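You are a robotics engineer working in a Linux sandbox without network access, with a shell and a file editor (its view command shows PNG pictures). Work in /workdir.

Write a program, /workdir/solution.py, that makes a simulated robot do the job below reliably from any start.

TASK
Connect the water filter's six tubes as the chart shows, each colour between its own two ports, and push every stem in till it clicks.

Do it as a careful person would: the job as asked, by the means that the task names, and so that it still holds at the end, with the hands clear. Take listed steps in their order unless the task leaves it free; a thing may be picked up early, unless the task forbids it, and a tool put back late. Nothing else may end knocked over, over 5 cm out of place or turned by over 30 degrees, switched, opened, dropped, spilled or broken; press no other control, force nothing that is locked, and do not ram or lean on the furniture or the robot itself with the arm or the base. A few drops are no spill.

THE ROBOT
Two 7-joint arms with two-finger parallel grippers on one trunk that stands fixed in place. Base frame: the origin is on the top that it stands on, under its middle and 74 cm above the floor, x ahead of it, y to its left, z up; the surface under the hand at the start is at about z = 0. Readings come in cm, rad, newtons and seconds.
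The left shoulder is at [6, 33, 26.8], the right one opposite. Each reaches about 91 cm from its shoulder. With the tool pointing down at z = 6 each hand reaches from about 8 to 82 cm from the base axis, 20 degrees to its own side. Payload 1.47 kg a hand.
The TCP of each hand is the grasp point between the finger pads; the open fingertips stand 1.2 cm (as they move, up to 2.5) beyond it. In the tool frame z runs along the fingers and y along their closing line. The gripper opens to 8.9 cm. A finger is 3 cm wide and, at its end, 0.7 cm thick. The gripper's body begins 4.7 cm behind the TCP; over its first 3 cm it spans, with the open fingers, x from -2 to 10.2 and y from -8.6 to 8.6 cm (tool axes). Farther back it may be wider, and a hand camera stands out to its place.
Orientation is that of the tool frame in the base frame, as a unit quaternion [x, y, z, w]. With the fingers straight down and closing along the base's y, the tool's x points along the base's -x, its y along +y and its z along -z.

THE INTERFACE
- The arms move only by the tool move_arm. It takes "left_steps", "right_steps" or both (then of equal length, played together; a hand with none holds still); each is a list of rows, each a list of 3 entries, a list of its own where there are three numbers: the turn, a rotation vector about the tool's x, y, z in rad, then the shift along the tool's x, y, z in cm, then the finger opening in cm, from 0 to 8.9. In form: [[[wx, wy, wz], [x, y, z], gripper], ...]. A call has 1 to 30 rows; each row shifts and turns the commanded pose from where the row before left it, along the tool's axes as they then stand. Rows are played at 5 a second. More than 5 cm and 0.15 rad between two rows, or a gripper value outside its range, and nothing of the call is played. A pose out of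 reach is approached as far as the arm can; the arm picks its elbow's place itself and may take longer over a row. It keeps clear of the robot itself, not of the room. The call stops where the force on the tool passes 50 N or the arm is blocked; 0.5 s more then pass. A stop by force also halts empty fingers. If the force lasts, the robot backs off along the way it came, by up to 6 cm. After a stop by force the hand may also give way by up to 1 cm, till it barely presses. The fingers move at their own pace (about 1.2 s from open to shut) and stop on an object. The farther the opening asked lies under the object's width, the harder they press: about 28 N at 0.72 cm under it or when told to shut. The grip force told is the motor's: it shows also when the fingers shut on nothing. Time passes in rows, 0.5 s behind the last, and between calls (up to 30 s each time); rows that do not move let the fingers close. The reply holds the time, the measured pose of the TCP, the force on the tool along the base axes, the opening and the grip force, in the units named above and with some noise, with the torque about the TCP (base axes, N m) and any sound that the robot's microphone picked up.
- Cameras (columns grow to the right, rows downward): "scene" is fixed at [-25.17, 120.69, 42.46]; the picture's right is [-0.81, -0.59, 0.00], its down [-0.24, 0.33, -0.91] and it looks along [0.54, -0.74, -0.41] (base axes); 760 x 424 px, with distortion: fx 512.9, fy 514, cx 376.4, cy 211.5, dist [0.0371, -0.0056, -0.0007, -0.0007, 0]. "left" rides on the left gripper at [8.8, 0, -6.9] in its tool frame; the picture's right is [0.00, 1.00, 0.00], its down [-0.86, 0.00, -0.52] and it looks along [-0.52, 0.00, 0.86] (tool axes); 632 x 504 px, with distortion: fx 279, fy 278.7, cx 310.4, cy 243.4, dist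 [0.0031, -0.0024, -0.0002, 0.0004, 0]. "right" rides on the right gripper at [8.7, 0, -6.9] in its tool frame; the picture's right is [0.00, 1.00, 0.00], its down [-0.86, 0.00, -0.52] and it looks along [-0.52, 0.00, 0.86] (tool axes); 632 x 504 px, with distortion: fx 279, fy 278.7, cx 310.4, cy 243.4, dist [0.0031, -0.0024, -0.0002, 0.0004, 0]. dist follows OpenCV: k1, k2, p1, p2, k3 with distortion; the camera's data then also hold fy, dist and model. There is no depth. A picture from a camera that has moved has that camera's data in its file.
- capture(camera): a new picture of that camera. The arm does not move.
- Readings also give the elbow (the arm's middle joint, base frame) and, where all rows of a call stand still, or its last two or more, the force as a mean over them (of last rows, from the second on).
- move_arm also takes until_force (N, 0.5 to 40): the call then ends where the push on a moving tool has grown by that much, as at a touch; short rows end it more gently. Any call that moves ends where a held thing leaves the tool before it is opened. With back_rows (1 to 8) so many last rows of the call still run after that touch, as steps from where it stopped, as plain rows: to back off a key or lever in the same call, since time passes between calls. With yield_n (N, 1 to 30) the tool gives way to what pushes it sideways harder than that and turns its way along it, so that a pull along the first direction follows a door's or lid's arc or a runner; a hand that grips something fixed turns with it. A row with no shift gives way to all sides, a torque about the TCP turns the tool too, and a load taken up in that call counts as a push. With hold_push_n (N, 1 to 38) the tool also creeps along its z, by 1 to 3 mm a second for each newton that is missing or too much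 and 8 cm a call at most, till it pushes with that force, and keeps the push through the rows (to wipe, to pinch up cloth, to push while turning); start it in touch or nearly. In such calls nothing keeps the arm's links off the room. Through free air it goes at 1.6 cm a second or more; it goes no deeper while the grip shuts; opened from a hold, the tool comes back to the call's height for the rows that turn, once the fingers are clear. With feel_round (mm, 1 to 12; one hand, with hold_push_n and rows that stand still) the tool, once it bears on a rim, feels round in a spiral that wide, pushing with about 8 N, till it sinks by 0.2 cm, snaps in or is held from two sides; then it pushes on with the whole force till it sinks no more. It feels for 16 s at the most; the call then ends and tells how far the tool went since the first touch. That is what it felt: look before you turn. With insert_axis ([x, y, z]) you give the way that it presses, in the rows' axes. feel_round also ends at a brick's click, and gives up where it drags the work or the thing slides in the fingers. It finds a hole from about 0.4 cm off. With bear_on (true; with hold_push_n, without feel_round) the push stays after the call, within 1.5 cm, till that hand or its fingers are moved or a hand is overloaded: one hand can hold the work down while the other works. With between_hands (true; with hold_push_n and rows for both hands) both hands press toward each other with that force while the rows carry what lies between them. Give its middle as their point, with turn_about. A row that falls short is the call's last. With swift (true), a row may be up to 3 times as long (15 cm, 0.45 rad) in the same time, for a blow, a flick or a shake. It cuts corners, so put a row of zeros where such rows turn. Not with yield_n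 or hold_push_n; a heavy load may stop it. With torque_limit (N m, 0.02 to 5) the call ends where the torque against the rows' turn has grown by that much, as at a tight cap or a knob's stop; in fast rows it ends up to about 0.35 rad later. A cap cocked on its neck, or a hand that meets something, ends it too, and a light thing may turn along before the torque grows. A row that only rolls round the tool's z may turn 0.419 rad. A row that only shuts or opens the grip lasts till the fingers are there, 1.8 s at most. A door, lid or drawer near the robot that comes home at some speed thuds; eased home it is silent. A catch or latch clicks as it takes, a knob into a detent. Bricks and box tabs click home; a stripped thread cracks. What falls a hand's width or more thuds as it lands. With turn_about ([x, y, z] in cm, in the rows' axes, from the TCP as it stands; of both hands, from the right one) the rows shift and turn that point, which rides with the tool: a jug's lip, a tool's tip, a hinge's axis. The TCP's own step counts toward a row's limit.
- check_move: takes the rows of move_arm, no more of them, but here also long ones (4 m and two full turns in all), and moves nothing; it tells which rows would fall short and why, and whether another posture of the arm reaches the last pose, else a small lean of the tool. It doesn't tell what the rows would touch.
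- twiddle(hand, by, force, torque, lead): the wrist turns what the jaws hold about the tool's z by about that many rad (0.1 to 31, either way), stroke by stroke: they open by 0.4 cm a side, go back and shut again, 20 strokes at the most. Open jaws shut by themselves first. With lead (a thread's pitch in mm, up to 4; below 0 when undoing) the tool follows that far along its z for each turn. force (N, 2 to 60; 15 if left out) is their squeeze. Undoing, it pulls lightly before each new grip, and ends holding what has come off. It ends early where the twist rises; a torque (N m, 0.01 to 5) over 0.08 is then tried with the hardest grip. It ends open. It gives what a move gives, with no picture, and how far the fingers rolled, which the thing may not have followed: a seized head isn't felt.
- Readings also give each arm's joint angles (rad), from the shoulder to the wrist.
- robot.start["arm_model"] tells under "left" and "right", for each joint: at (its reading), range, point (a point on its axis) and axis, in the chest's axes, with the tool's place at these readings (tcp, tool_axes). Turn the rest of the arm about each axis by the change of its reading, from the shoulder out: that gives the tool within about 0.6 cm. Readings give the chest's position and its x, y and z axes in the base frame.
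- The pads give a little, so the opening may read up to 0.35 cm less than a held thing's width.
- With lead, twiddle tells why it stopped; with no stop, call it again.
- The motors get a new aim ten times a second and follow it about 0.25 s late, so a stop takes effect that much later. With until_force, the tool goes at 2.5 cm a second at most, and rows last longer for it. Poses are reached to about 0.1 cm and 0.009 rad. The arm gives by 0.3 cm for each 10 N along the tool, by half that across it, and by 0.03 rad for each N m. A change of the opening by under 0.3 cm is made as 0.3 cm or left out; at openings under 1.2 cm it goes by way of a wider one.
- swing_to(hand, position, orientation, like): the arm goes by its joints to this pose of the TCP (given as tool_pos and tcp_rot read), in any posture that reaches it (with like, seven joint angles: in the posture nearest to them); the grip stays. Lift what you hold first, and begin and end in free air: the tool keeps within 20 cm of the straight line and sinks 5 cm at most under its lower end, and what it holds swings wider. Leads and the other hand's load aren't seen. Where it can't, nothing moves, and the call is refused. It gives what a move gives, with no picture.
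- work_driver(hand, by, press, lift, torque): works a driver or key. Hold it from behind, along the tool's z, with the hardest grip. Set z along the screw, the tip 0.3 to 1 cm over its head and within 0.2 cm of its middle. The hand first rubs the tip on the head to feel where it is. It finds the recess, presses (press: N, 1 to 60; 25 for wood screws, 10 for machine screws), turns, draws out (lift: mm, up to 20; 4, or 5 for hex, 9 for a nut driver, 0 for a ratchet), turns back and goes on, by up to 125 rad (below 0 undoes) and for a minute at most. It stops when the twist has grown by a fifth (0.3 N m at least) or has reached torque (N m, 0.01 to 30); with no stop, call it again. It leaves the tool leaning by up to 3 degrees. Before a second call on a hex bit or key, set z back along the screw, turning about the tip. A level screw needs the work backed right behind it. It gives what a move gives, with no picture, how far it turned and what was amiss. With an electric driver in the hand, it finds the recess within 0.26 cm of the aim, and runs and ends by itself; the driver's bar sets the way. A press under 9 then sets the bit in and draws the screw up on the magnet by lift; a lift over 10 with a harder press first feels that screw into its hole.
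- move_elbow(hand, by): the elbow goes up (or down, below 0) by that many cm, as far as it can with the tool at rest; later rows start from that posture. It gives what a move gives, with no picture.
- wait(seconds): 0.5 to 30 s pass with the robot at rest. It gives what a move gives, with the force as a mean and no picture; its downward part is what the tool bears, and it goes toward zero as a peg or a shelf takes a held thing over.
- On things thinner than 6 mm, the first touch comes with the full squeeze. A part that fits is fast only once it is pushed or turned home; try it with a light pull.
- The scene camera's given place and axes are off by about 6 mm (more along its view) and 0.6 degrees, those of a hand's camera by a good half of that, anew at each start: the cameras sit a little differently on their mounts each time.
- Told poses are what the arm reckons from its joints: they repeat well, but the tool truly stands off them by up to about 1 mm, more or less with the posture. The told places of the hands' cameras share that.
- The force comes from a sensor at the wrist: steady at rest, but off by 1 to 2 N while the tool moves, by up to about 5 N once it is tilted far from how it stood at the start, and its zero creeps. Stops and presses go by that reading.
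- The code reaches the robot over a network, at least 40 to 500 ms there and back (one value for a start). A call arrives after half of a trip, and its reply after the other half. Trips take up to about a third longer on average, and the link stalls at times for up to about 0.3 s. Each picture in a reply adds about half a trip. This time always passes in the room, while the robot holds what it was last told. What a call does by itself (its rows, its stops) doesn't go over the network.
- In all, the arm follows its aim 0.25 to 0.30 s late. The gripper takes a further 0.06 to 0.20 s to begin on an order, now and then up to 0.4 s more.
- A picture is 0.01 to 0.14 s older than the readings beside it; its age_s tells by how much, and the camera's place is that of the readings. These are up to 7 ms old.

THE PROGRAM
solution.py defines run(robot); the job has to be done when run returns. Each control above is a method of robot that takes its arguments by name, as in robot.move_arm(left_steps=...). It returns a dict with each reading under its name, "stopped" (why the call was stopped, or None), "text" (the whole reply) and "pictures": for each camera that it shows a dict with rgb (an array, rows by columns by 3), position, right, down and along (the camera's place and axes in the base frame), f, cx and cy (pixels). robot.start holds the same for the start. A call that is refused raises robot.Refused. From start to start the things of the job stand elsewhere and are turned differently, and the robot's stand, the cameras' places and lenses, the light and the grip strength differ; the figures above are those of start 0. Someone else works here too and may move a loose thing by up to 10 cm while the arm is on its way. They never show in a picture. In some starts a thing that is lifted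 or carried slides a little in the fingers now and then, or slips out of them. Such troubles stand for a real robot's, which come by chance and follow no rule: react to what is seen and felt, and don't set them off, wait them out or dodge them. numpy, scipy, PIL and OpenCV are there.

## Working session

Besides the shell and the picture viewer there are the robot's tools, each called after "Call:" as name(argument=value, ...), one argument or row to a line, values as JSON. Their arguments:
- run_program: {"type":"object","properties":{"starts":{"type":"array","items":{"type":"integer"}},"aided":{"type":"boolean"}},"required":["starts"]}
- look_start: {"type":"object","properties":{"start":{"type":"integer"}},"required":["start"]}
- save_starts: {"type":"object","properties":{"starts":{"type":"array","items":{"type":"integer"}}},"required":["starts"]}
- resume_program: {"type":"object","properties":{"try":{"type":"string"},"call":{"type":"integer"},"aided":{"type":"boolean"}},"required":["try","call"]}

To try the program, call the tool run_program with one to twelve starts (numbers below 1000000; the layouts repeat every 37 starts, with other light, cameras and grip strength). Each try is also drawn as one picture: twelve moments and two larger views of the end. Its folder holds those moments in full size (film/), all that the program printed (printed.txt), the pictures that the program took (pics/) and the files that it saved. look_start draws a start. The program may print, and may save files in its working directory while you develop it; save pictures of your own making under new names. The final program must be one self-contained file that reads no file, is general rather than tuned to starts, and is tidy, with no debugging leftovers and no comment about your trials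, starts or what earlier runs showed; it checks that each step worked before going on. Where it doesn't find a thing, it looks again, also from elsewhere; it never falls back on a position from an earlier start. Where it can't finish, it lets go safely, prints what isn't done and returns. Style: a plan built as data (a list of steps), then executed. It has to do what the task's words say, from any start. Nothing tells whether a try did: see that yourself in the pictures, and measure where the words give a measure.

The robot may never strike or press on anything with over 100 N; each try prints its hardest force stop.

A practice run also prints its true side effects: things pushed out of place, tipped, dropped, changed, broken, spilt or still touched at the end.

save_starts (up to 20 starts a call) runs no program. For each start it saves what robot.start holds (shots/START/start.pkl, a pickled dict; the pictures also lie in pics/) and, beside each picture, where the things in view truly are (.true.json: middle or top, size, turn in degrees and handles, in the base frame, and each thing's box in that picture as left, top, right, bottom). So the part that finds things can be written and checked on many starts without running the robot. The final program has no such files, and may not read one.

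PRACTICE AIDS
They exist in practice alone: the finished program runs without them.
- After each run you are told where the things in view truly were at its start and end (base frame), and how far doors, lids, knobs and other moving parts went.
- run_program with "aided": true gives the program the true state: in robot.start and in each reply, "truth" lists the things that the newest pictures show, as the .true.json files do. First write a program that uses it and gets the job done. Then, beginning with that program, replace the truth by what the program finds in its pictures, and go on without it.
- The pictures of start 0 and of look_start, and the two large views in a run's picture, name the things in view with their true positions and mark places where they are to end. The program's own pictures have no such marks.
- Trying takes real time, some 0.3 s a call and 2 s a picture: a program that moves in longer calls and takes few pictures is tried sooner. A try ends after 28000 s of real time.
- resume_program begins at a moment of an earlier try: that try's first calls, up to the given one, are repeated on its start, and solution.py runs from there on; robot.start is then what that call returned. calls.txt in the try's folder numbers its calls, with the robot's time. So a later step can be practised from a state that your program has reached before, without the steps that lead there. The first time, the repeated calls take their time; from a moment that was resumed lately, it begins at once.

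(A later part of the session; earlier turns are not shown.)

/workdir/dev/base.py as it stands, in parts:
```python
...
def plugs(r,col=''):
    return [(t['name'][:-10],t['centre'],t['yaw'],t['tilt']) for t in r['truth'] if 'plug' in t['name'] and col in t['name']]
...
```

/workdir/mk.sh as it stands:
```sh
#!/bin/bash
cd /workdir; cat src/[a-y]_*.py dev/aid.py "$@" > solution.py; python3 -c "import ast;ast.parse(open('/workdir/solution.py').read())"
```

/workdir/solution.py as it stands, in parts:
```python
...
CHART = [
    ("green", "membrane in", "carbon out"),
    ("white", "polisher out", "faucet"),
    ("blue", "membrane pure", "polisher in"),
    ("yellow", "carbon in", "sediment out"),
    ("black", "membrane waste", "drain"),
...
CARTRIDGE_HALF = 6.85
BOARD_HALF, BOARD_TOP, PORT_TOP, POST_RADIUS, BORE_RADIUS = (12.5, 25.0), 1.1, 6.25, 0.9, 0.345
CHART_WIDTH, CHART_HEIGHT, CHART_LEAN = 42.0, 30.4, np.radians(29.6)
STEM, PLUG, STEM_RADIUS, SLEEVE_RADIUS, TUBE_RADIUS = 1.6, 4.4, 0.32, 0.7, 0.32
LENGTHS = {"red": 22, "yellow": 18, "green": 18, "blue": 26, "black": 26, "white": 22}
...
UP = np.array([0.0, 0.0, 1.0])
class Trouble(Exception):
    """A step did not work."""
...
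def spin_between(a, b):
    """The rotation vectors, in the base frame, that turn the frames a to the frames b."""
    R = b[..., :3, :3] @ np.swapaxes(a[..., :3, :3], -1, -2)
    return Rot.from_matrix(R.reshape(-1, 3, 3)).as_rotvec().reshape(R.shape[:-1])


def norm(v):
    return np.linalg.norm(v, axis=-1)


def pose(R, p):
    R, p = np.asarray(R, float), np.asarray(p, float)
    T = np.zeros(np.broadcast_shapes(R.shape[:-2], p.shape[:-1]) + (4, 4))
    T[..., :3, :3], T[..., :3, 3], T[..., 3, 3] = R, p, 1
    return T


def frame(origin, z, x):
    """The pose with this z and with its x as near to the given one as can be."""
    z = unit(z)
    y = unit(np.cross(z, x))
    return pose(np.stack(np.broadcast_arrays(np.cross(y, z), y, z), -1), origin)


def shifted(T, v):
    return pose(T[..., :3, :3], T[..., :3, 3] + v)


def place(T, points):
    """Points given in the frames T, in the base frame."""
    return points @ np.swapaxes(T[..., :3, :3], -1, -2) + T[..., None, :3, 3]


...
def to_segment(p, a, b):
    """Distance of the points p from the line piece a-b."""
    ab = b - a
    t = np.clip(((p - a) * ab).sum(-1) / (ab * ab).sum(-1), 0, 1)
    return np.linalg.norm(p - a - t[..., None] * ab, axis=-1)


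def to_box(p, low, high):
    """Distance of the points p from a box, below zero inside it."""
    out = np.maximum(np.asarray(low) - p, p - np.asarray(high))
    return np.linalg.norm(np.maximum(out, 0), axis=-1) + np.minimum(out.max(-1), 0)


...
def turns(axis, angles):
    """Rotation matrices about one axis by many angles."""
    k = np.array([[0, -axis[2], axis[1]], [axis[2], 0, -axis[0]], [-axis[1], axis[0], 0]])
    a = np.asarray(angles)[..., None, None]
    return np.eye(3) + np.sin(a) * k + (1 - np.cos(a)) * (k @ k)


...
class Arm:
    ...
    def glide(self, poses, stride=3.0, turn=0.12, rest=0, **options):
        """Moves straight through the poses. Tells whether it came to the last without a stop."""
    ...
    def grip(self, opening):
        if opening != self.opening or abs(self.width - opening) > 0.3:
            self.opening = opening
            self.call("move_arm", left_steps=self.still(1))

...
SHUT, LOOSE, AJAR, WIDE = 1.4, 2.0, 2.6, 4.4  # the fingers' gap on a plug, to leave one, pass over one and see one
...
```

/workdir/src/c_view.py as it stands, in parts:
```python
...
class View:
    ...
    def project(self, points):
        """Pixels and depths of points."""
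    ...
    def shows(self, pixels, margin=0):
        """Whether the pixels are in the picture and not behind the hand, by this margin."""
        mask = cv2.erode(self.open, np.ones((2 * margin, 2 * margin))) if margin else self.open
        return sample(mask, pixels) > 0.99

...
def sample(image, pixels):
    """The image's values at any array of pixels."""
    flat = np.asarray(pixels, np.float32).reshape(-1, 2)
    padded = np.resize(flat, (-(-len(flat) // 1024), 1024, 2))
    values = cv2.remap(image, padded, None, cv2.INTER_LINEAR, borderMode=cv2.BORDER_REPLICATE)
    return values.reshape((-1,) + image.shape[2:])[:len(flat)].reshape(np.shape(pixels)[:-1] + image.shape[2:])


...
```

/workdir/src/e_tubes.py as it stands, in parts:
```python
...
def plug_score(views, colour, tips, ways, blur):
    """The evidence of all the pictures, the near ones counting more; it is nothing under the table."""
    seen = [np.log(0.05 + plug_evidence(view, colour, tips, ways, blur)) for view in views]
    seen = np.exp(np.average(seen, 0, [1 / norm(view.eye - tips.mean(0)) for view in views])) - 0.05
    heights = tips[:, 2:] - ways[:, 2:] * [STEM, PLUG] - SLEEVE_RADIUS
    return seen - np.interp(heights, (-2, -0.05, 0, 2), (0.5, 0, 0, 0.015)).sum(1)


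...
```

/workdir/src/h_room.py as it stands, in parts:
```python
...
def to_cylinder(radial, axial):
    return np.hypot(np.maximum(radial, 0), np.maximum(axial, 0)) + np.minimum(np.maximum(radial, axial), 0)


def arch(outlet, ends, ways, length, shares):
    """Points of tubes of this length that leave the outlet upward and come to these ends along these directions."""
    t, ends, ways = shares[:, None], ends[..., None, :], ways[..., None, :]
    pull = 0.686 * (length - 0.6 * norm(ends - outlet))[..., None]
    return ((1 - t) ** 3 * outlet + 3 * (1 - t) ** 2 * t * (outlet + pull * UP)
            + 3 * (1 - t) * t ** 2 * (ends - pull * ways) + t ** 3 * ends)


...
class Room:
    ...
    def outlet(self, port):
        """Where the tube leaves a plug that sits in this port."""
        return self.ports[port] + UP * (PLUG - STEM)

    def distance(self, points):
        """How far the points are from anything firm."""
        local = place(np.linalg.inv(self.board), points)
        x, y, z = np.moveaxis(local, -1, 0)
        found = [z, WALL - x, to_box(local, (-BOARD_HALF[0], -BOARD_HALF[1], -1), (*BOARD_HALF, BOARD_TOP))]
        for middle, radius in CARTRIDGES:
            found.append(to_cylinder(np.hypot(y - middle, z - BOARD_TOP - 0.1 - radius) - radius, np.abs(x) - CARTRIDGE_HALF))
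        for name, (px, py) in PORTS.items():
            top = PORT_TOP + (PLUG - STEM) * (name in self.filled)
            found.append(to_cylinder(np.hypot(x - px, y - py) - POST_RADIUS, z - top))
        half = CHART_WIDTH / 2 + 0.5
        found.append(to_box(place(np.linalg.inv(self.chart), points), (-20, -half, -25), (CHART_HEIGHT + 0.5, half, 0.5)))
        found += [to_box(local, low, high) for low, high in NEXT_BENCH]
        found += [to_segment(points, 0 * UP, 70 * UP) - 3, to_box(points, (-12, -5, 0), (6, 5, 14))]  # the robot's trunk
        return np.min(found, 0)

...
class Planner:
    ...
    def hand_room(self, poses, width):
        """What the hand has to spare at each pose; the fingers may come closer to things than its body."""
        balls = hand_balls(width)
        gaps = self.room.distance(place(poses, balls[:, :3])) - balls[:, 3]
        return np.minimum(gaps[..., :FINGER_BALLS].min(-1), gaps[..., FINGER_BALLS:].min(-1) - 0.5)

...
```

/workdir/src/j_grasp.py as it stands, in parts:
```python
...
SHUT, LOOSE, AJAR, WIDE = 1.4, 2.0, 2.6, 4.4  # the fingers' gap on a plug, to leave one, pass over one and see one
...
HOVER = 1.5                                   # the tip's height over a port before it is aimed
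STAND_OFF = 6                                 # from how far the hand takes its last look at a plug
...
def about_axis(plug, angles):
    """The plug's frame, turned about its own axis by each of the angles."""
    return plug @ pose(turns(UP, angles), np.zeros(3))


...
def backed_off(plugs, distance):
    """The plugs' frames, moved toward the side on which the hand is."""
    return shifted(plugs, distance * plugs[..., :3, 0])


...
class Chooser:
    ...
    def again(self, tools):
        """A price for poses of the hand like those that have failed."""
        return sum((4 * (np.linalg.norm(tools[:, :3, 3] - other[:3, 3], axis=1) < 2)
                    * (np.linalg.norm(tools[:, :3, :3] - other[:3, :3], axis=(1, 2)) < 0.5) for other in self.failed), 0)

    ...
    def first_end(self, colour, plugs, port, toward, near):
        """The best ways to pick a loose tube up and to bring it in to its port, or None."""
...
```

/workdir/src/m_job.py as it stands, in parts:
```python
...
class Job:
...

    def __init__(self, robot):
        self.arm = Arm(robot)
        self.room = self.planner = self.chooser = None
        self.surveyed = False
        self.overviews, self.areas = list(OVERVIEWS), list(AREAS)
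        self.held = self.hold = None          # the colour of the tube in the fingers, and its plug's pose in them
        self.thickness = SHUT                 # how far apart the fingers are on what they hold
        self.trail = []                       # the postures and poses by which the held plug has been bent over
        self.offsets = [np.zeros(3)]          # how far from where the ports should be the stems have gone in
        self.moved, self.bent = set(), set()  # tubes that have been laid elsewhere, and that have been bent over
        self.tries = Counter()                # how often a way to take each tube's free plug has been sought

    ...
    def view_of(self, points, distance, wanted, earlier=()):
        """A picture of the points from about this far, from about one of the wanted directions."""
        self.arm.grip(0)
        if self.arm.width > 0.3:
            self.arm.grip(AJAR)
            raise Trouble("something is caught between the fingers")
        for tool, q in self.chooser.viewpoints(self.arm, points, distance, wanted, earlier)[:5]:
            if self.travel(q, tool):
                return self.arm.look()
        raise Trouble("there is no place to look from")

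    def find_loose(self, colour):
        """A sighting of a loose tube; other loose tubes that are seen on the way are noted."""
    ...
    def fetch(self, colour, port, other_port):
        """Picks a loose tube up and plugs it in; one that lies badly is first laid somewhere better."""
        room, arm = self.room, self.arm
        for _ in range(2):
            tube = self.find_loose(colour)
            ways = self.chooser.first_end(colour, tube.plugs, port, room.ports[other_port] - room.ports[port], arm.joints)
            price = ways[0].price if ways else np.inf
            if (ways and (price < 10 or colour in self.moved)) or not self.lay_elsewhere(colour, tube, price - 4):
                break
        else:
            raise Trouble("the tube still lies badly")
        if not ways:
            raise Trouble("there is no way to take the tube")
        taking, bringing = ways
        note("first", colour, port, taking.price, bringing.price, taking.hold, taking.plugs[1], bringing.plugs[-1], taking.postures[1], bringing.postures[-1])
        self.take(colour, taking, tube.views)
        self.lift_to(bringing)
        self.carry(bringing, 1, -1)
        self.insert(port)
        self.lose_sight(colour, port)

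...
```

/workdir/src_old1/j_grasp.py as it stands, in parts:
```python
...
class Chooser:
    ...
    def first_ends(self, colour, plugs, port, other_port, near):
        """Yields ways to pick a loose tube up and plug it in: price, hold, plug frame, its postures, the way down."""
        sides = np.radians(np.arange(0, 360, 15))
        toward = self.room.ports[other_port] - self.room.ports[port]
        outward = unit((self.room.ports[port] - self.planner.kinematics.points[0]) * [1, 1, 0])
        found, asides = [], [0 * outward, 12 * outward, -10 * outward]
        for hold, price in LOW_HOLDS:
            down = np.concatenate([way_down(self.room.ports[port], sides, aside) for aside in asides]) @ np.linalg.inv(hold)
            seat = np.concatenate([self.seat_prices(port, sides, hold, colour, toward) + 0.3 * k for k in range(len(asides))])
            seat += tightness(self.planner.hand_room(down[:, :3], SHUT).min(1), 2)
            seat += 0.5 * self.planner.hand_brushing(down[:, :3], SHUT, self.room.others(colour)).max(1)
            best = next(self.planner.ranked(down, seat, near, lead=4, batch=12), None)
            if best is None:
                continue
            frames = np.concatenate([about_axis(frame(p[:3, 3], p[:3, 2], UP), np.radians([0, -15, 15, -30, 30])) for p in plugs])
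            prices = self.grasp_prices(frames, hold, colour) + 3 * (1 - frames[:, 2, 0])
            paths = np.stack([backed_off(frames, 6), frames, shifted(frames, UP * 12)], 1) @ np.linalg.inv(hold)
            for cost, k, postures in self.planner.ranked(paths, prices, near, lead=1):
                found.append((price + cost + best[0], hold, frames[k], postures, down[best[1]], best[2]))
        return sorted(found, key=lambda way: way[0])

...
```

```bash
cd /workdir; cat src/d_board.py src/e_tubes.py
```

```text
# ---------------------------------------------------------------- finding the board

def bore_likeness(view, grid):
    """How much each point of a level grid looks like the middle of an empty port."""
    step = grid[1, 0, 0] - grid[0, 0, 0]
    pixels, _ = view.project(grid)
    grey = sample(view.rgb.mean(2), pixels)
    n = int(round(0.68 / step))
    radius = np.hypot(*np.mgrid[-n:n + 1, -n:n + 1]) * step
    disc = (radius <= 0.68).astype(np.float32)
    disc /= disc.sum()
    ideal = ndimage.gaussian_filter(np.clip((radius - BORE_RADIUS) / step + 0.5, 0, 1), 0.06 / step)
    ideal = (ideal - (ideal * disc).sum()).astype(np.float32)
    mean = cv2.filter2D(grey, -1, disc)
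    spread = np.maximum(cv2.filter2D(grey * grey, -1, disc) - mean * mean, 0) + 9
    likeness = cv2.filter2D(grey, -1, ideal * disc) / np.sqrt(spread * (ideal * ideal * disc).sum())
    return likeness * view.shows(pixels)


def board_pose(x, y, z, yaw):
    return pose(rotation(UP * yaw), [x, y, z])


def port_points(board):
    return place(board, np.array([(x, y, PORT_TOP) for x, y in PORTS.values()]))


def find_board(view):
    """The board's rough pose from one picture that shows all of it."""
    step, layout = 0.1, np.array(list(PORTS.values()))
    grid = level_grid((5, 5), (60, 90), step, PORT_TOP)
    likeness = ndimage.maximum_filter(np.clip(bore_likeness(view, grid), 0, 1) ** 2, 5)
    best = (0, None)
    for yaw in np.radians(np.arange(-25, 25, 0.5)):
        offsets = np.round(layout @ rotation(UP * yaw)[:2, :2].T / step).astype(int)
        total = sum(np.roll(likeness, -offset, (0, 1)) for offset in offsets)
        i, j = np.unravel_index(total.argmax(), total.shape)
        if total[i, j] > best[0]:
            best = (total[i, j], (*grid[i, j, :2], 0, yaw))
    if best[0] < 5.5:
        raise Trouble("the board is not seen")
    note("board", best[0])
    return np.array(best[1])


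def find_bore(view, port, reach):
    """The pixel of a port's middle, looked for within reach of where it should be, or None."""
    step, margin = 0.05, 14
    grid = level_grid(port - reach - margin * step, port + reach + margin * step, step, port[2])
    likeness = bore_likeness(view, grid)[margin:-margin, margin:-margin]
    i, j = np.unravel_index(likeness.argmax(), likeness.shape)
    if likeness[i, j] < 0.85 or min(i, j) < 1 or max(i, j) > min(likeness.shape) - 2:
        return None
    finer = [(a - c) / (2 * (a - 2 * b + c)) for a, b, c in (likeness[i - 1:i + 2, j], likeness[i, j - 1:j + 2])]
    return view.project(grid[i + margin, j + margin] + step * np.array([*finer, 0]))[0]


def calibrate(views, rough):
    """The board's pose and the camera's true seat on the hand, from the ports as seen from several sides."""
    values = np.r_[rough, np.zeros(6)]

    def apply(values):
        correction = pose(rotation(values[7:]), values[4:7])
        for view in views:
            view.correct(correction)
        return board_pose(*values[:4]), correction

    def misses(values):
        ports = port_points(apply(values)[0])
        seen = [view.project(ports[k])[0] - pixel for view, k, pixel in sightings]
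        return np.concatenate(seen + [values[2:3] / 0.1, values[4:7] / 1.0, values[7:] / 0.03])

    for reach in (1.5, 0.4):
        ports = port_points(apply(values)[0])
        sightings = [(view, k, find_bore(view, port, reach)) for view in views for k, port in enumerate(ports)]
        sightings = [s for s in sightings if s[2] is not None]
        if len(sightings) < 4 * len(views):
            raise Trouble("too few ports are seen")
        fit = least_squares(misses, values, loss="cauchy", f_scale=reach + 0.1, x_scale="jac")
        values = fit.x
    if np.median(np.abs(fit.fun)) > 0.6:
        raise Trouble("the pictures of the ports do not agree")
    return apply(values)




def chart_pose(x, y, yaw):
    """The chart's frame: at the middle of its foot, x up its face and z out of it."""
    lean = rotation([0, CHART_LEAN - np.pi / 2, 0])
    return pose(turns(UP, yaw) @ lean, np.stack([x, y, np.full_like(x, 0.6)], -1))


def find_chart(view, board):
    """The pose of the chart's stand beyond the board, from its pale outline against the table."""
    pale = 1 - np.clip((view.rgb[..., 0] - view.rgb[..., 2]) / (view.rgb[..., 0] + 10) / 0.3, 0, 1)
    half = CHART_WIDTH / 2
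    edge = [(0, y, 0) for y in np.linspace(-half, half, 24)] + [(x, y, 0) for y in (-half, half) for x in range(1, 13)]
    inward = [(1, 0, 0)] * 24 + [(0, 1, 0)] * 12 + [(0, -1, 0)] * 12
    best = np.r_[place(board, np.array([[16, 0, 0]]))[0, :2], 0]
    for reach, steps in (((5, 12, 0.2), (26, 41, 17)), ((0.6, 1.0, 0.03), (9, 9, 9))):
        tried = best + np.stack(np.meshgrid(*[np.linspace(-r, r, n) for r, n in zip(reach, steps)]), -1).reshape(-1, 3)
        charts = chart_pose(*tried.T)
        inside, outside = [view.project(place(charts, edge + way * np.array(inward)))[0] for way in (0.5, -0.6)]
        scores = ((sample(pale, inside) - sample(pale, outside)) * view.shows(inside) * view.shows(outside)).sum(1)
        best = tried[scores.argmax()]
    note("chart", scores.max(), best)
    if scores.max() < 10:
        raise Trouble("the chart's stand is not seen")
    return chart_pose(*best)


def white_of(view, board):
    """The camera's colour cast, from the bare metal of the board."""
    pixels, _ = view.project(place(board, np.array([(x, y, BOARD_TOP) for x in range(-11, 12) for y in (-24, -23, 23, 24)])))
    grey = np.median(sample(view.rgb, pixels)[view.shows(pixels)], 0)
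    return grey / grey[1]


# ---------------------------------------------------------------- finding tubes and plugs

UNSEEN = 0.2                              # what a part counts that a picture can't show
SEEN, CLEAR = 0.32, 0.45                  # the scores from which on a plug counts as seen, and as clearly seen
FAINT, LIKELY, CERTAIN = 0.3, 0.46, 0.54  # the like for a whole tube
ROUGH = (0.4, 0.4, 0.4, 0.15, 0.15)       # how far a plug may be from a first guess

# A loose tube: how well it is seen, those of its plugs that are seen, its course and the pictures that show it.
Sighting = namedtuple("Sighting", "merit plugs line views")


def contrast(view, a, b):
    """How unlike the picture is at two sets of pixels, from 0 to 1."""
    difference = np.sqrt(np.square(sample(view.tone, a) - sample(view.tone, b)).sum(-1))
    return difference / (difference + 0.25)


def tube_evidence(view, colour, middles, ways):
    """How much it looks as if a tube passed through these points along these directions."""
    centre, _ = view.project(middles)
    behind, ahead = view.project(middles - 0.4 * ways)[0], view.project(middles + 0.4 * ways)[0]
    normal = unit(ahead - behind)[:, ::-1] * [-1, 1]
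    edge = view.project(middles + TUBE_RADIUS * unit(np.cross(ways, middles - view.eye)))[0] - centre
    edge = normal * np.abs((edge * normal).sum(1, keepdims=True))
    flank = 1.2 * edge + 1.6 * normal
    stands_out = np.sqrt(contrast(view, centre, centre + flank) * contrast(view, centre, centre - flank))
    outlined = (view.edges(centre + edge, normal) + view.edges(centre - edge, normal)) / 2
    evidence = sample(view.likeness(colour), centre) * stands_out * outlined * (1 - contrast(view, behind, ahead))
    return np.where(view.shows(centre), evidence, UNSEEN)


# Points of a plug's outline: place along it, place across it, how far a slanting view moves the point
# along it, the outline's outward normal (along, across), weight, and whether it belongs to the stem.
OUTLINE = np.array(
    [(s, side * STEM_RADIUS, 0, 0, side, 0.7, 1) for s in (-0.25, -0.6, -0.95) for side in (-1, 1)]
    + [(s, side * 0.68, 0, 0, side, 1.0, 0) for s in (-1.9, -2.5, -3.1, -3.75) for side in (-1, 1)]
    + [(s, side * TUBE_RADIUS, 0, 0, side, 0.6, 0) for s in (-4.9, -5.5) for side in (-1, 1)]
    + [(0, side * 0.1, 0.28, 1, 0, 0.7, 1) for side in (-1, 1)]
    + [(-STEM, side * 0.48, 0.48, 1, 0, 1.2, 0) for side in (-1, 1)]
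    + [(-4.25, side * 0.53, -0.3, -0.7, side * 0.7, 0.6, 0) for side in (-1, 1)])


def plug_outline(view, tips, ways, blur):
    """For each point of the plugs' outlines: its pixel, one well inside, and how clear an edge is seen there."""
    along, aside, slant, out_along, out_aside = OUTLINE.T[:5, :, None]
    rays = unit(tips - 2.2 * ways - view.eye)
    sides, facing = unit(np.cross(ways, rays))[:, None], (ways * rays).sum(1)[:, None, None]
    axis = tips[:, None] + (along + slant * np.abs(facing)) * ways[:, None]
    outline, depth = view.project(axis + aside * sides)
    forward = np.cross(rays[:, None], sides)
    normal = unit(view.project(axis + aside * sides + 0.1 * (out_along * forward + out_aside * sides))[0] - outline)
    inner = outline - normal * np.minimum(blur, 0.3 * view.focus[0] / depth)[..., None]
    deep = view.project(axis + 0.4 * aside * sides - 0.35 * out_along * ways[:, None])[0]
    return outline, deep, np.sqrt(contrast(view, inner, outline + blur * normal)) * view.edges(outline, normal)


def plug_evidence(view, colour, tips, ways, blur):
    """How well the picture shows plugs with these tips and directions, judged blur pixels off their outline."""
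    outline, deep, edges = plug_outline(view, tips, ways, blur)
    weight, stem = OUTLINE.T[5:]
    like = np.where(stem, sample(view.likeness("stem"), deep), sample(view.likeness(colour), deep))
    return np.where(view.shows(outline), (0.15 + 0.85 * like) * edges, UNSEEN) @ weight / weight.sum()


def plug_score(views, colour, tips, ways, blur):
    """The evidence of all the pictures, the near ones counting more; it is nothing under the table."""
    seen = [np.log(0.05 + plug_evidence(view, colour, tips, ways, blur)) for view in views]
    seen = np.exp(np.average(seen, 0, [1 / norm(view.eye - tips.mean(0)) for view in views])) - 0.05
    heights = tips[:, 2:] - ways[:, 2:] * [STEM, PLUG] - SLEEVE_RADIUS
    return seen - np.interp(heights, (-2, -0.05, 0, 2), (0.5, 0, 0, 0.015)).sum(1)


def fit_plug(views, colour, plug, reach, rounds=14, count=160):
    """The best plug frame near the given one, and its score.

    reach tells how far to look: along the frame's three axes, then in tilts toward its x and its y.
    """
    random = np.random.default_rng(0)
    mean, spread = np.zeros(5), np.diag(np.square(reach))
    for blur in np.geomspace(2.6, 1.1, rounds):
        tried = random.multivariate_normal(mean, spread, count, method="cholesky")
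        tried[0] = mean
        ways = unit(np.c_[tried[:, 3:], np.ones(count)]) @ plug[:3, :3].T
        tips = place(plug, tried[:, :3] - 2.5 * UP) + 2.5 * ways
        scores = plug_score(views, colour, tips, ways, blur)
        best = tried[np.argsort(0.002 * np.square(tried / reach).sum(1) - scores)[:count // 8]]
        spread = 0.3 * spread + 0.7 * (best - mean).T @ (best - mean) / len(best) + 1e-9 * np.eye(5)
        mean = best.mean(0)
    return frame(tips[0], ways[0], plug[:3, 0]), scores[0]


def shown_by(view, colour, plug):
    """How well one picture shows a plug at this frame."""
    return plug_evidence(view, colour, plug[None, :3, 3], plug[None, :3, 2], 1.4)[0]


def apart(view, a, b):
    """How far apart the sleeves of two plugs are, across the line of sight."""
    a, b = (plug[:3, 3] - 3 * plug[:3, 2] - view.eye for plug in (a, b))
    return angle_between(a, b) * norm(a)


def slide_in_fingers(view, hold):
    """How far the held plug is seen to have slid forward along its axis."""
    plug, tried = view.tool @ hold, level_grid((-1.5, -0.1), (1.2, 0.1), 0.05, 0).reshape(-1, 3)[:, ::-1]
    edges = plug_outline(view, place(plug, tried), np.tile(plug[:3, 2], (len(tried), 1)), 1.4)[2]
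    clear_of_pads = np.abs(OUTLINE[:, 1]) < 0.6
    scores = np.average(edges, 1, OUTLINE[:, 5] * clear_of_pads) - 0.05 * np.abs(tried[:, 2])
    return tried[scores.argmax(), 2] if scores.max() > 0.42 else 0.0


def trace(views, colour, room, start, way, length, sag=0.0, beam=220):
    """The likeliest courses of a tube from a point on, best first, and how well each is seen."""
    bends = np.array([(0, 0)] + [(r * np.cos(a), r * np.sin(a)) for r, shift in ((0.11, 0), (0.25, 0.5), (0.45, 0))
                                 for a in (np.arange(6) + shift) * np.pi / 3])
    lines, ways, totals = start[None, None], way[None], np.zeros(1)
    for _ in range(int(round(length))):
        first, second = across(ways)
        new = unit(ways[:, None] + bends[:, :1] * first[:, None] + bends[:, 1:] * second[:, None]).reshape(-1, 3)
        parent = np.repeat(np.arange(len(ways)), len(bends))
        points = lines[parent, -1] + new * length / round(length)
        seen = np.mean([np.log(0.08 + tube_evidence(view, colour, points, new)) for view in views], 0)
        total = totals[parent] + seen - 5 * np.tile((bends ** 2).sum(1), len(ways)) - sag * points[:, 2]
        order = np.argsort(-total)[:4 * beam]
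        total[order] += 2 * np.clip(room.distance(points[order]) - 0.1, -1, 0)
        order = order[np.argsort(-total[order])]
        cells = np.round(points[order] / 0.3 + new[order]) @ [1, 1e3, 1e6]
        keep = order[np.sort(np.unique(cells, return_index=True)[1])[:beam]]
        lines, ways, totals = np.concatenate([lines[parent[keep]], points[keep, None]], 1), new[keep], total[keep]
    return lines, np.exp(totals / round(length))


def plug_at_end(views, colour, lines, seen):
    """The plug that ends one of these courses of a tube: its frame, its score and the course."""
    ways = unit(lines[:, -1] - lines[:, -3])
    slides = np.arange(-1.2, 1.3, 0.4)
    tips = lines[:, -1, None] + (PLUG - 2.0 + slides[:, None]) * ways[:, None]
    scores = plug_score(views, colour, tips.reshape(-1, 3), np.repeat(ways, len(slides), 0), 2.2).reshape(len(lines), -1)
    i, j = np.unravel_index((scores * seen[:, None] ** 2).argmax(), scores.shape)
    plug, score = fit_plug(views, colour, frame(tips[i, j], ways[i], across(ways[i])[0]), ROUGH)
    return plug, score, np.r_[lines[i, :-2], np.linspace(rear(plug), plug[:3, 3], 5)], seen[i]


def plug_candidates(views, colour, room):
    """Rough frames of what may be a plug of this colour, best first."""
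    blobs = []
    for view in views:
        like, scale = view.likeness(colour), view.focus[0] / view.eye[2]
        blobs.append((cv2.GaussianBlur(like, (0, 0), 0.5 * scale) - cv2.GaussianBlur(like, (0, 0), 1.3 * scale)) * view.open)
    middles, heights = [], np.r_[0.7, np.arange(1.3, 15, 0.5)]
    for view, blob in zip(views, blobs):
        rows, columns = np.nonzero((blob == ndimage.maximum_filter(blob, 7)) & (blob > 0.17))
        if len(rows):
            rays = view.rays(np.c_[columns, rows])
            points = view.eye + rays[:, None] * ((heights - view.eye[2]) / np.minimum(rays[:, 2:], -0.2))[..., None]
            pixels = [other.project(points)[0] for other in views]
            agree = np.mean([np.where(other.shows(p), sample(b, p), 0.1) for other, b, p in zip(views, blobs, pixels)], 0)
            agree = agree - 0.004 * heights - (room.distance(points) < 0.2)
            best = agree.argmax(1)
            middles += [(agree[k, h], *points[k, h]) for k, h in enumerate(best) if agree[k, h] > 0.1]
    if not middles:
        return []
    middles = np.array(sorted(middles, reverse=True)[:40])[:, 1:]
    ways = unit(np.concatenate([heading(np.radians(np.arange(0, 360, step))) + rise * UP
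                                for rise, step in ((0, 12), (0.5, 20), (-0.5, 20), (1.3, 30), (-1.3, 30))]))
    tips = middles[:, None] + 3.0 * ways
    scores = plug_score(views, colour, tips.reshape(-1, 3), np.tile(ways, (len(middles), 1)), 2.2).reshape(len(middles), -1)
    found = []
    for i in np.argsort(-scores.max(1)):
        j = scores[i].argmax()
        if all(np.linalg.norm(tips[i, j] - other[:3, 3]) > 2 for other in found):
            found.append(frame(tips[i, j], ways[j], UP))
    return found


def reversed_plug(plug):
    """The plug with its sleeve in the same place and its stem at the other end."""
    return frame(plug[:3, 3] - (PLUG + STEM) * plug[:3, 2], -plug[:3, 2], plug[:3, 0])


def find_tube(views, colour, room):
    """The best sighting of a loose tube; it has no plugs if there is none."""

    def far_end(plug):
        courses = trace(views, colour, room, rear(plug), -plug[:3, 2], LENGTHS[colour] + 1.6, sag=0.02, beam=120)
        return plug_at_end(views, colour, *courses)

    fits = [fit_plug(views, colour, guess, ROUGH, rounds=10, count=96)
            for rough in plug_candidates(views, colour, room)[:6] for guess in (rough, reversed_plug(rough))]
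    best = Sighting(FAINT, [], None, views)
    for plug, score in sorted(fits, key=lambda fit: -fit[1])[:6]:
        if score < SEEN or best.merit > CERTAIN:
            break
        other, other_score, line, seen = far_end(plug)
        if other_score > score + 0.08:
            plug, score = other, other_score
            other, other_score, line, seen = far_end(plug)
        merit = (score * max(other_score, UNSEEN) * seen ** 2) ** 0.25
        note("    candidate", colour, plug, score, other_score, seen, merit)
        if merit > best.merit:
            plugs = [room.settled(p) for p, s in ((plug, score), (other, other_score)) if s > max(SEEN, 0.7 * score)]
            best = Sighting(merit, plugs, resampled(np.r_[[plug[:3, 3]], line], 0.5), views)
    return best


def sits_home(views, colour, port):
    """Whether the pictures show neither the port's empty bore nor a plug that stands proud of it."""
    heights = np.r_[np.arange(-0.3, 0.35, 0.1), np.arange(0.6, STEM, 0.1)]
    tips, sleeve = port + UP * (heights[:, None] - STEM), OUTLINE[:, 5] * (1 - OUTLINE[:, 6])
    scores = np.zeros(len(heights))
    for view in views:
        _, deep, edges = plug_outline(view, tips, np.tile(-UP, (len(tips), 1)), 1.4)
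        scores += np.average(sample(view.likeness(colour), deep) * edges * view.shows(deep), 1, sleeve)
    proud = scores[heights > 0.5].max() > 1.15 * scores[heights < 0.5].max()
    return not proud and all(find_bore(view, port, 0.3) is None for view in views)
```

```bash
cd /workdir; sed -i 's/            self.arm.grip(AJAR)\n            raise Trouble("something is caught/X/' src/m_job.py; python3 - <<'E'
f='/workdir/src/m_job.py'; s=open(f).read()
a='''            self.arm.grip(AJAR)
            raise Trouble("something is caught'''
assert a in s; open(f,'w').write(s.replace(a,a.replace('AJAR','WIDE')))
E
cat > final.py <<'E'
import glob, re, ast, builtins
text = '\n\n\n'.join(open(f).read().strip('\n') for f in sorted(glob.glob('/workdir/src/[a-z]_*.py'))) + '\n'
text = re.sub(r'^ *note\(.*\n', '', text, flags=re.M)
text = re.sub(r'\n{4,}', '\n\n\n', text)
open('/workdir/solution.py', 'w').write(text)
tree = ast.parse(text)
names = [n.id for n in ast.walk(tree) if isinstance(n, ast.Name) and isinstance(n.ctx, ast.Load)] + [n.attr for n in ast.walk(tree) if isinstance(n, ast.Attribute)]
strings = [n.value for n in ast.walk(tree) if isinstance(n, ast.Constant) and isinstance(n.value, str)]
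for n in ast.walk(tree):
    if isinstance(n, (ast.FunctionDef, ast.ClassDef)) and n.name not in names + strings + ['run', '__init__']: print('unused def', n.name)
    if isinstance(n, ast.FunctionDef):
        loads = {m.id for m in ast.walk(n) if isinstance(m, ast.Name) and isinstance(m.ctx, ast.Load)}
        stores = {m.id for m in ast.walk(n) if isinstance(m, ast.Name) and isinstance(m.ctx, ast.Store)} | {a.arg for a in n.args.args}
        if stores - loads - {'_', 'self'}: print('unused in', n.name, stores - loads - {'_', 'self'})
top = {m.id for n in tree.body if isinstance(n, ast.Assign) for m in ast.walk(n) if isinstance(m, ast.Name) and isinstance(m.ctx, ast.Store)}
print('unused top', top - set(names))
defined = {n.name for n in ast.walk(tree) if isinstance(n, (ast.FunctionDef, ast.ClassDef))} | {m.id for m in ast.walk(tree) if isinstance(m, ast.Name) and isinstance(m.ctx, ast.Store)} | {a.arg for a in ast.walk(tree) if isinstance(a, ast.arg)} | {(a.asname or a.name) for a in ast.walk(tree) if isinstance(a, ast.alias)} | {h.name for h in ast.walk(tree) if isinstance(h, ast.ExceptHandler)}
print('undefined', {n.id for n in ast.walk(tree) if isinstance(n, ast.Name)} - defined - set(dir(builtins)))
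print('lines', text.count('\n'), 'long', [(i + 1, len(l)) for i, l in enumerate(text.split('\n')) if len(l) > 125])
E
python3 final.py; grep -n "note\b\|watch\|truth" solution.py
```

```text
unused top set()
undefined set()
lines 1799 long [(721, 126), (1005, 130), (1008, 132), (1086, 126), (1233, 128), (1395, 127), (1478, 128)]
```

```bash
cd /workdir; awk 'length>120 && $0 !~ /^ *note\(/ {print FILENAME":"FNR": "$0}' src/*.py
```

```text
src/c_view.py:46:                 parts.append([(x, side * (w + y), tip + z) for x in (-1.6, 1.6) for y in (near, far) for z in (low, high)])
src/d_board.py:115:     pixels, _ = view.project(place(board, np.array([(x, y, BOARD_TOP) for x in range(-11, 12) for y in (-24, -23, 23, 24)])))
src/e_tubes.py:140:     scores = plug_score(views, colour, tips.reshape(-1, 3), np.repeat(ways, len(slides), 0), 2.2).reshape(len(lines), -1)
src/e_tubes.py:151:         blobs.append((cv2.GaussianBlur(like, (0, 0), 0.5 * scale) - cv2.GaussianBlur(like, (0, 0), 1.3 * scale)) * view.open)
src/e_tubes.py:159:             agree = np.mean([np.where(other.shows(p), sample(b, p), 0.1) for other, b, p in zip(views, blobs, pixels)], 0)
src/e_tubes.py:169:     scores = plug_score(views, colour, tips.reshape(-1, 3), np.tile(ways, (len(middles), 1)), 2.2).reshape(len(middles), -1)
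src/h_room.py:47:             found.append(to_cylinder(np.hypot(y - middle, z - BOARD_TOP - 0.1 - radius) - radius, np.abs(x) - CARTRIDGE_HALF))
src/h_room.py:52:         found.append(to_box(place(np.linalg.inv(self.chart), points), (-20, -half, -25), (CHART_HEIGHT + 0.5, half, 0.5)))
src/h_room.py:54:         found += [to_segment(points, 0 * UP, 70 * UP) - 3, to_box(points, (-12, -5, 0), (6, 5, 14))]  # the robot's trunk
src/j_grasp.py:30:              for lean, depth, price in ((32, 1.7, 0), (45, 1.6, 0), (60, 1.5, 0.3), (-50, 1.6, 0.3), (-62, 1.5, 0), (-75, 1.5, 0))
src/j_grasp.py:33:                 for lean, depth, jut, price in ((90, 0.55, -0.1, 0), (65, 0.6, -1.2, 0.3), (115, 0.6, 1.0, 0.3), (90, 0.2, -0.1, 2))
src/j_grasp.py:111:     return min((way._replace(price=way.price + extra) for way, extra in ways if way), key=lambda way: way.price, default=None)
src/j_grasp.py:128:                     * (np.linalg.norm(tools[:, :3, :3] - other[:3, :3], axis=(1, 2)) < 0.5) for other in self.failed), 0)
src/j_grasp.py:144:         spare = np.minimum(self.planner.hand_room(tools[:, :2], SHUT).min(1), self.planner.hand_room(tools, LOOSE).min(1))
src/j_grasp.py:206:         prices += 0.05 * np.linalg.norm(plugs[:, :3, 3] - now[:3, 3], axis=1) + angle_between(plugs[:, :3, 2], now[:3, 2])
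src/j_grasp.py:207:         paths = np.stack([shifted(plugs, height * UP - 0.45 * height * plugs[:, :3, 2]) for height in (26, 16, 7, 0)], 1)
src/j_grasp.py:236:         paths = np.concatenate([backed_off(paths[:, :1], STAND_OFF), paths, shifted(paths[:, -1:], -UP * (HOVER + STEM))], 1)
src/j_grasp.py:249:         """The best way to take a tube that hangs from a port and lift it over the others toward a direction, or None."""
src/j_grasp.py:256:         frames = np.concatenate([about_axis(frame(line[k], line[k + 3] - line[k - 3], UP + 1e-3), np.linspace(-1.2, 1.2, 7))
src/j_grasp.py:259:         paths = pose(R @ frames[:, None, :3, :3] @ turns(UP, -angles), outlet + np.einsum("kij,nj->nki", half, points - outlet))
src/m_job.py:9: AREAS = [((-26, 24), (24, 44)), ((-26, -44), (24, -24)), ((-16, -26), (14, 4)), ((-16, -4), (14, 26)), ((-34, -14), (-12, 28))]
src/m_job.py:93:         return [(colour, port) for colour, *pair in CHART for port in pair if not self.surveyed or port not in self.room.filled]
src/m_job.py:230:             ways = self.chooser.first_end(colour, tube.plugs, port, room.ports[other_port] - room.ports[port], arm.joints)
src/m_job.py:279:         room.tubes[colour] = arch(room.outlet(first_port), room.outlet(port), -UP, LENGTHS[colour], np.linspace(0, 1, 50))
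src/m_job.py:358:         if not arm.glide([shifted(arm.aim, 2.5 * side + 3 * UP), shifted(arm.aim, 6 * side + 6 * UP)], 0.5, until_force=8):
```

```bash
cd /workdir; cp -r src src_old4; cat > ed.py <<'E'
def sub(f,a,b):
    f='/workdir/src/'+f; s=open(f).read(); assert s.count(a)==1,(f,a,s.count(a)); open(f,'w').write(s.replace(a,b))
E
python3 - <<'E'
from ed import sub
sub('c_view.py','''                parts.append([(x, side * (w + y), tip + z) for x in (-1.6, 1.6) for y in (near, far) for z in (low, high)])''',
'''                parts.append([(x, side * (w + y), tip + z)
                              for x in (-1.6, 1.6) for y in (near, far) for z in (low, high)])''')
sub('d_board.py','''    pixels, _ = view.project(place(board, np.array([(x, y, BOARD_TOP) for x in range(-11, 12) for y in (-24, -23, 23, 24)])))''',
'''    bare = np.array([(x, y, BOARD_TOP) for x in range(-11, 12) for y in (-24, -23, 23, 24)])
    pixels, _ = view.project(place(board, bare))''')
sub('e_tubes.py','''    scores = plug_score(views, colour, tips.reshape(-1, 3), np.repeat(ways, len(slides), 0), 2.2).reshape(len(lines), -1)
''','''    scores = plug_score(views, colour, tips.reshape(-1, 3), np.repeat(ways, len(slides), 0), 2.2)
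    scores = scores.reshape(len(lines), -1)
''')
sub('e_tubes.py','''        blobs.append((cv2.GaussianBlur(like, (0, 0), 0.5 * scale) - cv2.GaussianBlur(like, (0, 0), 1.3 * scale)) * view.open)''',
'''        inner, outer = (cv2.GaussianBlur(like, (0, 0), size * scale) for size in (0.5, 1.3))
        blobs.append((inner - outer) * view.open)''')
sub('e_tubes.py','''            agree = np.mean([np.where(other.shows(p), sample(b, p), 0.1) for other, b, p in zip(views, blobs, pixels)], 0)''',
'''            agree = np.mean([np.where(v.shows(p), sample(b, p), 0.1) for v, b, p in zip(views, blobs, pixels)], 0)''')
sub('e_tubes.py','''    scores = plug_score(views, colour, tips.reshape(-1, 3), np.tile(ways, (len(middles), 1)), 2.2).reshape(len(middles), -1)
''','''    scores = plug_score(views, colour, tips.reshape(-1, 3), np.tile(ways, (len(middles), 1)), 2.2)
    scores = scores.reshape(len(middles), -1)
''')
sub('h_room.py','''            found.append(to_cylinder(np.hypot(y - middle, z - BOARD_TOP - 0.1 - radius) - radius, np.abs(x) - CARTRIDGE_HALF))''',
'''            from_axis = np.hypot(y - middle, z - BOARD_TOP - 0.1 - radius)
            found.append(to_cylinder(from_axis - radius, np.abs(x) - CARTRIDGE_HALF))''')
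sub('h_room.py','''        half = CHART_WIDTH / 2 + 0.5
        found.append(to_box(place(np.linalg.inv(self.chart), points), (-20, -half, -25), (CHART_HEIGHT + 0.5, half, 0.5)))''',
'''        half, on_chart = CHART_WIDTH / 2 + 0.5, place(np.linalg.inv(self.chart), points)
        found.append(to_box(on_chart, (-20, -half, -25), (CHART_HEIGHT + 0.5, half, 0.5)))''')
sub('h_room.py','''        found += [to_segment(points, 0 * UP, 70 * UP) - 3, to_box(points, (-12, -5, 0), (6, 5, 14))]  # the robot's trunk
        return np.min(found, 0)''','''        trunk = [to_segment(points, 0 * UP, 70 * UP) - 3, to_box(points, (-12, -5, 0), (6, 5, 14))]
        return np.min(found + trunk, 0)''')
sub('j_grasp.py','''             for lean, depth, price in ((32, 1.7, 0), (45, 1.6, 0), (60, 1.5, 0.3), (-50, 1.6, 0.3), (-62, 1.5, 0), (-75, 1.5, 0))''',
'''             for lean, depth, price in ((32, 1.7, 0), (45, 1.6, 0), (60, 1.5, 0.3),
                                        (-50, 1.6, 0.3), (-62, 1.5, 0), (-75, 1.5, 0))''')
sub('j_grasp.py','''                for lean, depth, jut, price in ((90, 0.55, -0.1, 0), (65, 0.6, -1.2, 0.3), (115, 0.6, 1.0, 0.3), (90, 0.2, -0.1, 2))''',
'''                for lean, depth, jut, price in ((90, 0.55, -0.1, 0), (65, 0.6, -1.2, 0.3),
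                                                (115, 0.6, 1.0, 0.3), (90, 0.2, -0.1, 2))''')
sub('j_grasp.py','''    return min((way._replace(price=way.price + extra) for way, extra in ways if way), key=lambda way: way.price, default=None)''',
'''    priced = [way._replace(price=way.price + extra) for way, extra in ways if way]
    return min(priced, key=lambda way: way.price, default=None)''')
sub('j_grasp.py','''        return sum((4 * (np.linalg.norm(tools[:, :3, 3] - other[:3, 3], axis=1) < 2)
                    * (np.linalg.norm(tools[:, :3, :3] - other[:3, :3], axis=(1, 2)) < 0.5) for other in self.failed), 0)''',
'''        return sum(4 * (norm(tools[:, :3, 3] - other[:3, 3]) < 2) * (norm(spin_between(other, tools)) < 0.355)
                   for other in self.failed)''')
sub('j_grasp.py','''        spare = np.minimum(self.planner.hand_room(tools[:, :2], SHUT).min(1), self.planner.hand_room(tools, LOOSE).min(1))''',
'''        spare = np.minimum(self.planner.hand_room(tools[:, :2], SHUT).min(1),
                           self.planner.hand_room(tools, LOOSE).min(1))''')
sub('j_grasp.py','''0.05 * np.linalg.norm(plugs[:, :3, 3] - now[:3, 3], axis=1) +''','''0.05 * norm(plugs[:, :3, 3] - now[:3, 3]) +''')
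sub('j_grasp.py','''shifted(plugs, height * UP - 0.45 * height * plugs[:, :3, 2])''','''shifted(plugs, height * (UP - 0.45 * plugs[:, :3, 2]))''')
sub('j_grasp.py','''        paths = np.concatenate([backed_off(paths[:, :1], STAND_OFF), paths, shifted(paths[:, -1:], -UP * (HOVER + STEM))], 1)''',
'''        seated = shifted(paths[:, -1:], -UP * (HOVER + STEM))
        paths = np.concatenate([backed_off(paths[:, :1], STAND_OFF), paths, seated], 1)''')
sub('j_grasp.py','''The best way to take a tube that hangs from a port and lift it over the others toward a direction, or None.''','''The best way to lift a tube that hangs from a port over the others toward a direction, or None.''')
sub('j_grasp.py','''        frames = np.concatenate([about_axis(frame(line[k], line[k + 3] - line[k - 3], UP + 1e-3), np.linspace(-1.2, 1.2, 7))
''','''        rolls = np.linspace(-1.2, 1.2, 7)
        frames = np.concatenate([about_axis(frame(line[k], line[k + 3] - line[k - 3], UP + 1e-3), rolls)
''')
sub('j_grasp.py','''        paths = pose(R @ frames[:, None, :3, :3] @ turns(UP, -angles), outlet + np.einsum("kij,nj->nki", half, points - outlet))''',
'''        paths = pose(R @ frames[:, None, :3, :3] @ turns(UP, -angles),
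                     outlet + np.einsum("kij,nj->nki", half, points - outlet))''')
sub('m_job.py','''AREAS = [((-26, 24), (24, 44)), ((-26, -44), (24, -24)), ((-16, -26), (14, 4)), ((-16, -4), (14, 26)), ((-34, -14), (-12, 28))]''',
'''AREAS = [((-26, 24), (24, 44)), ((-26, -44), (24, -24)), ((-16, -26), (14, 4)), ((-16, -4), (14, 26)),
         ((-34, -14), (-12, 28))]''')
sub('m_job.py','''        return [(colour, port) for colour, *pair in CHART for port in pair if not self.surveyed or port not in self.room.filled]''',
'''        filled = self.room.filled if self.surveyed else ()
        return [(colour, port) for colour, *pair in CHART for port in pair if port not in filled]''')
sub('m_job.py','''        room, arm = self.room, self.arm
        for _ in range(2):
            tube = self.find_loose(colour)
            ways = self.chooser.first_end(colour, tube.plugs, port, room.ports[other_port] - room.ports[port], arm.joints)''',
'''        toward = self.room.ports[other_port] - self.room.ports[port]
        for _ in range(2):
            tube = self.find_loose(colour)
            ways = self.chooser.first_end(colour, tube.plugs, port, toward, self.arm.joints)''')
sub('m_job.py','''        room.tubes[colour] = arch(room.outlet(first_port), room.outlet(port), -UP, LENGTHS[colour], np.linspace(0, 1, 50))''',
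'''        outlets = room.outlet(first_port), room.outlet(port)
        room.tubes[colour] = arch(*outlets, -UP, LENGTHS[colour], np.linspace(0, 1, 50))''')
sub('m_job.py','''        if not arm.glide([shifted(arm.aim, 2.5 * side + 3 * UP), shifted(arm.aim, 6 * side + 6 * UP)], 0.5, until_force=8):''',
'''        way_out = [shifted(arm.aim, 2.5 * side + 3 * UP), shifted(arm.aim, 6 * side + 6 * UP)]
        if not arm.glide(way_out, 0.5, until_force=8):''')
E
python3 final.py; awk 'length>120' solution.py | wc -l; sed -n 1,200p mock.py | head -60
```

```text
unused top set()
undefined set()
lines 1816 long []
0
from lib import *
import json
class Mock:
    class Refused(Exception): pass
    def __init__(s,n):
        s.start=pickle.load(open(f'/workdir/shots/{n}/start.pkl','rb')); s.K=Kinematics(s.start); s.T=tool_of(s.start); s.q=np.array(s.start['left_joint angles']); s.w=8.9; s.clock=0
        s.mount=np.linalg.inv(s.T)@camera_pose(s.start['pictures']['left']); th={}
        for c in ('right','scene','left'):
            for t in json.load(open(glob.glob(f'/workdir/shots/{n}/pics/*{c}.true.json')[0]))['things']:
                if 'corners' in t: th[t['name'].split()[0]]=np.array(t['corners'])
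        s.plugs={}
        for c,k in th.items():
            a=k[0]; b=k[np.argmax(np.linalg.norm(k-a,axis=1))]; d=unit(b-a); a[2]=b[2]=0.7; d=unit(b-a); s.plugs[c]=[frame(a-4.2*d,-d,UP),frame(b+4.2*d,d,UP)]
        s.held=None; s.job=None
    def truth(s):
        out=[]
        for c,P in s.plugs.items():
            out.append(dict(name=c+' tube',corners=[p[:3,3]-4.2*p[:3,2] for p in P]))
            for p in P: out.append(dict(name=c+' stem plug',centre=p[:3,3]-2.2*p[:3,2],yaw=np.degrees(np.arctan2(p[1,2],p[0,2]))+90,tilt=np.degrees(angle_between(p[:3,2],UP))))
        return out
    def reply(s,**k):
        if s.held: c,i,H=s.held; s.plugs[c][i]=s.T@H
        r=dict(s.start); r.update({'left_tool_pos':s.T[:3,3],'left_tcp_rot':Rot.from_matrix(s.T[:3,:3]).as_quat(),'left_joint angles':s.q,'left_width':s.w,'stopped':None,'text':'','clock':s.clock,'truth':s.truth()}); r.pop('pictures'); r.update(k); return r
    def move_arm(s,left_steps=(),right_steps=(),**k):
        s.clock+=0.2*len(left_steps)+0.8; heard=None
        for w,d,g in left_steps:
            assert np.linalg.norm(d)<=5 and np.linalg.norm(w)<=.15
            s.T=s.T@pose(rotation(w),d); q,ok=s.K.solve(s.T[None],s.q[None],8,0.05); s.q=q[0]
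            if g==0 and s.w>1.5:
                s.w=0
                for c,P in s.plugs.items():
                    for i,p in enumerate(P):
                        if np.linalg.norm(p[:3,3]-3*p[:3,2]-(s.T@[0,0,2,1])[:3])<2: s.held=(c,i,np.linalg.inv(s.T)@p); s.w=1.39
                    if not s.held and to_segment((s.T@[0,0,2,1])[:3],P[0][:3,3],P[1][:3,3])<1: s.held=(c,0,np.linalg.inv(s.T)@P[0]); s.w=.6
            elif g>0:
                s.w=g
                if s.held:
                    c,i,H=s.held; s.held=None; p=s.plugs[c][i]; o=s.plugs[c][1-i]
                    if p[2,3]<2: s.plugs[c][i]=p=shifted(p,UP*(.7-p[2,3])); s.plugs[c][1-i]=frame(p[:3,3]-p[:3,2]*(LENGTHS[c]+8.4),-p[:3,2],UP)
                    if o[2,3]<3 and p[2,3]>4:
                        b=rear(p); away=-unit(p[:3,0]*[1,1,0]); d=unit(0.8*away-0.6*UP)
                        s.plugs[c][1-i]=frame(b+UP*22.4,UP,away) if LENGTHS[c]<20 else frame(b+away*(LENGTHS[c]-2)+UP*(26-LENGTHS[c]+.5),d,UP)
        if s.held and 4<(s.T@s.held[2])[2,3]<4.75: heard='snap'
        return s.reply(heard=heard)
    def swing_to(s,hand,position,orientation,like):
        s.clock+=0.9+1.1*np.abs(np.array(like)-s.q).max(); s.T=pose(Rot.from_quat(orientation).as_matrix(),position); s.q=np.array(like); return s.reply()
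    def wait(s,seconds): s.clock+=seconds+.3; return s.reply()
    def capture(s,camera):
        p=dict(s.start['pictures']['left']); C=s.T@s.mount; p.update(position=C[:3,3],right=C[:3,0],down=C[:3,1],along=C[:3,2]); return dict(pictures={camera:p},truth=s.truth())
def find_board(v): return np.array([31.2,48,0,0.])
def calibrate(V,r): return board_pose(*r),np.eye(4)
import lib; lib.find_board=find_board; lib.calibrate=calibrate; lib.find_chart=lambda v,b: chart_pose(*np.array([46,47,0.]))
M=None
def m_tube(views,c,room):
    P=M.plugs[c]
    if min(views[0].shows(views[0].project(p[:3,3])[0]) for p in P)==0: return Sighting(FAINT,[],None,views)
    P=[room.settled(p) for p in P]
    return Sighting(.6,P,resampled(np.array([P[0][:3,3],rear(P[0]),rear(P[1]),P[1][:3,3]]),0.5),views)
def m_end(views,c,lines,seen):
    o=lines; p=max(M.plugs[c],key=lambda p:np.linalg.norm(p[:3,3]-o)); return p,.6,np.r_[arch(o,rear(p),p[:3,2],LENGTHS[c],np.linspace(0,1,40)),np.linspace(rear(p),p[:3,3],5)],.6
```

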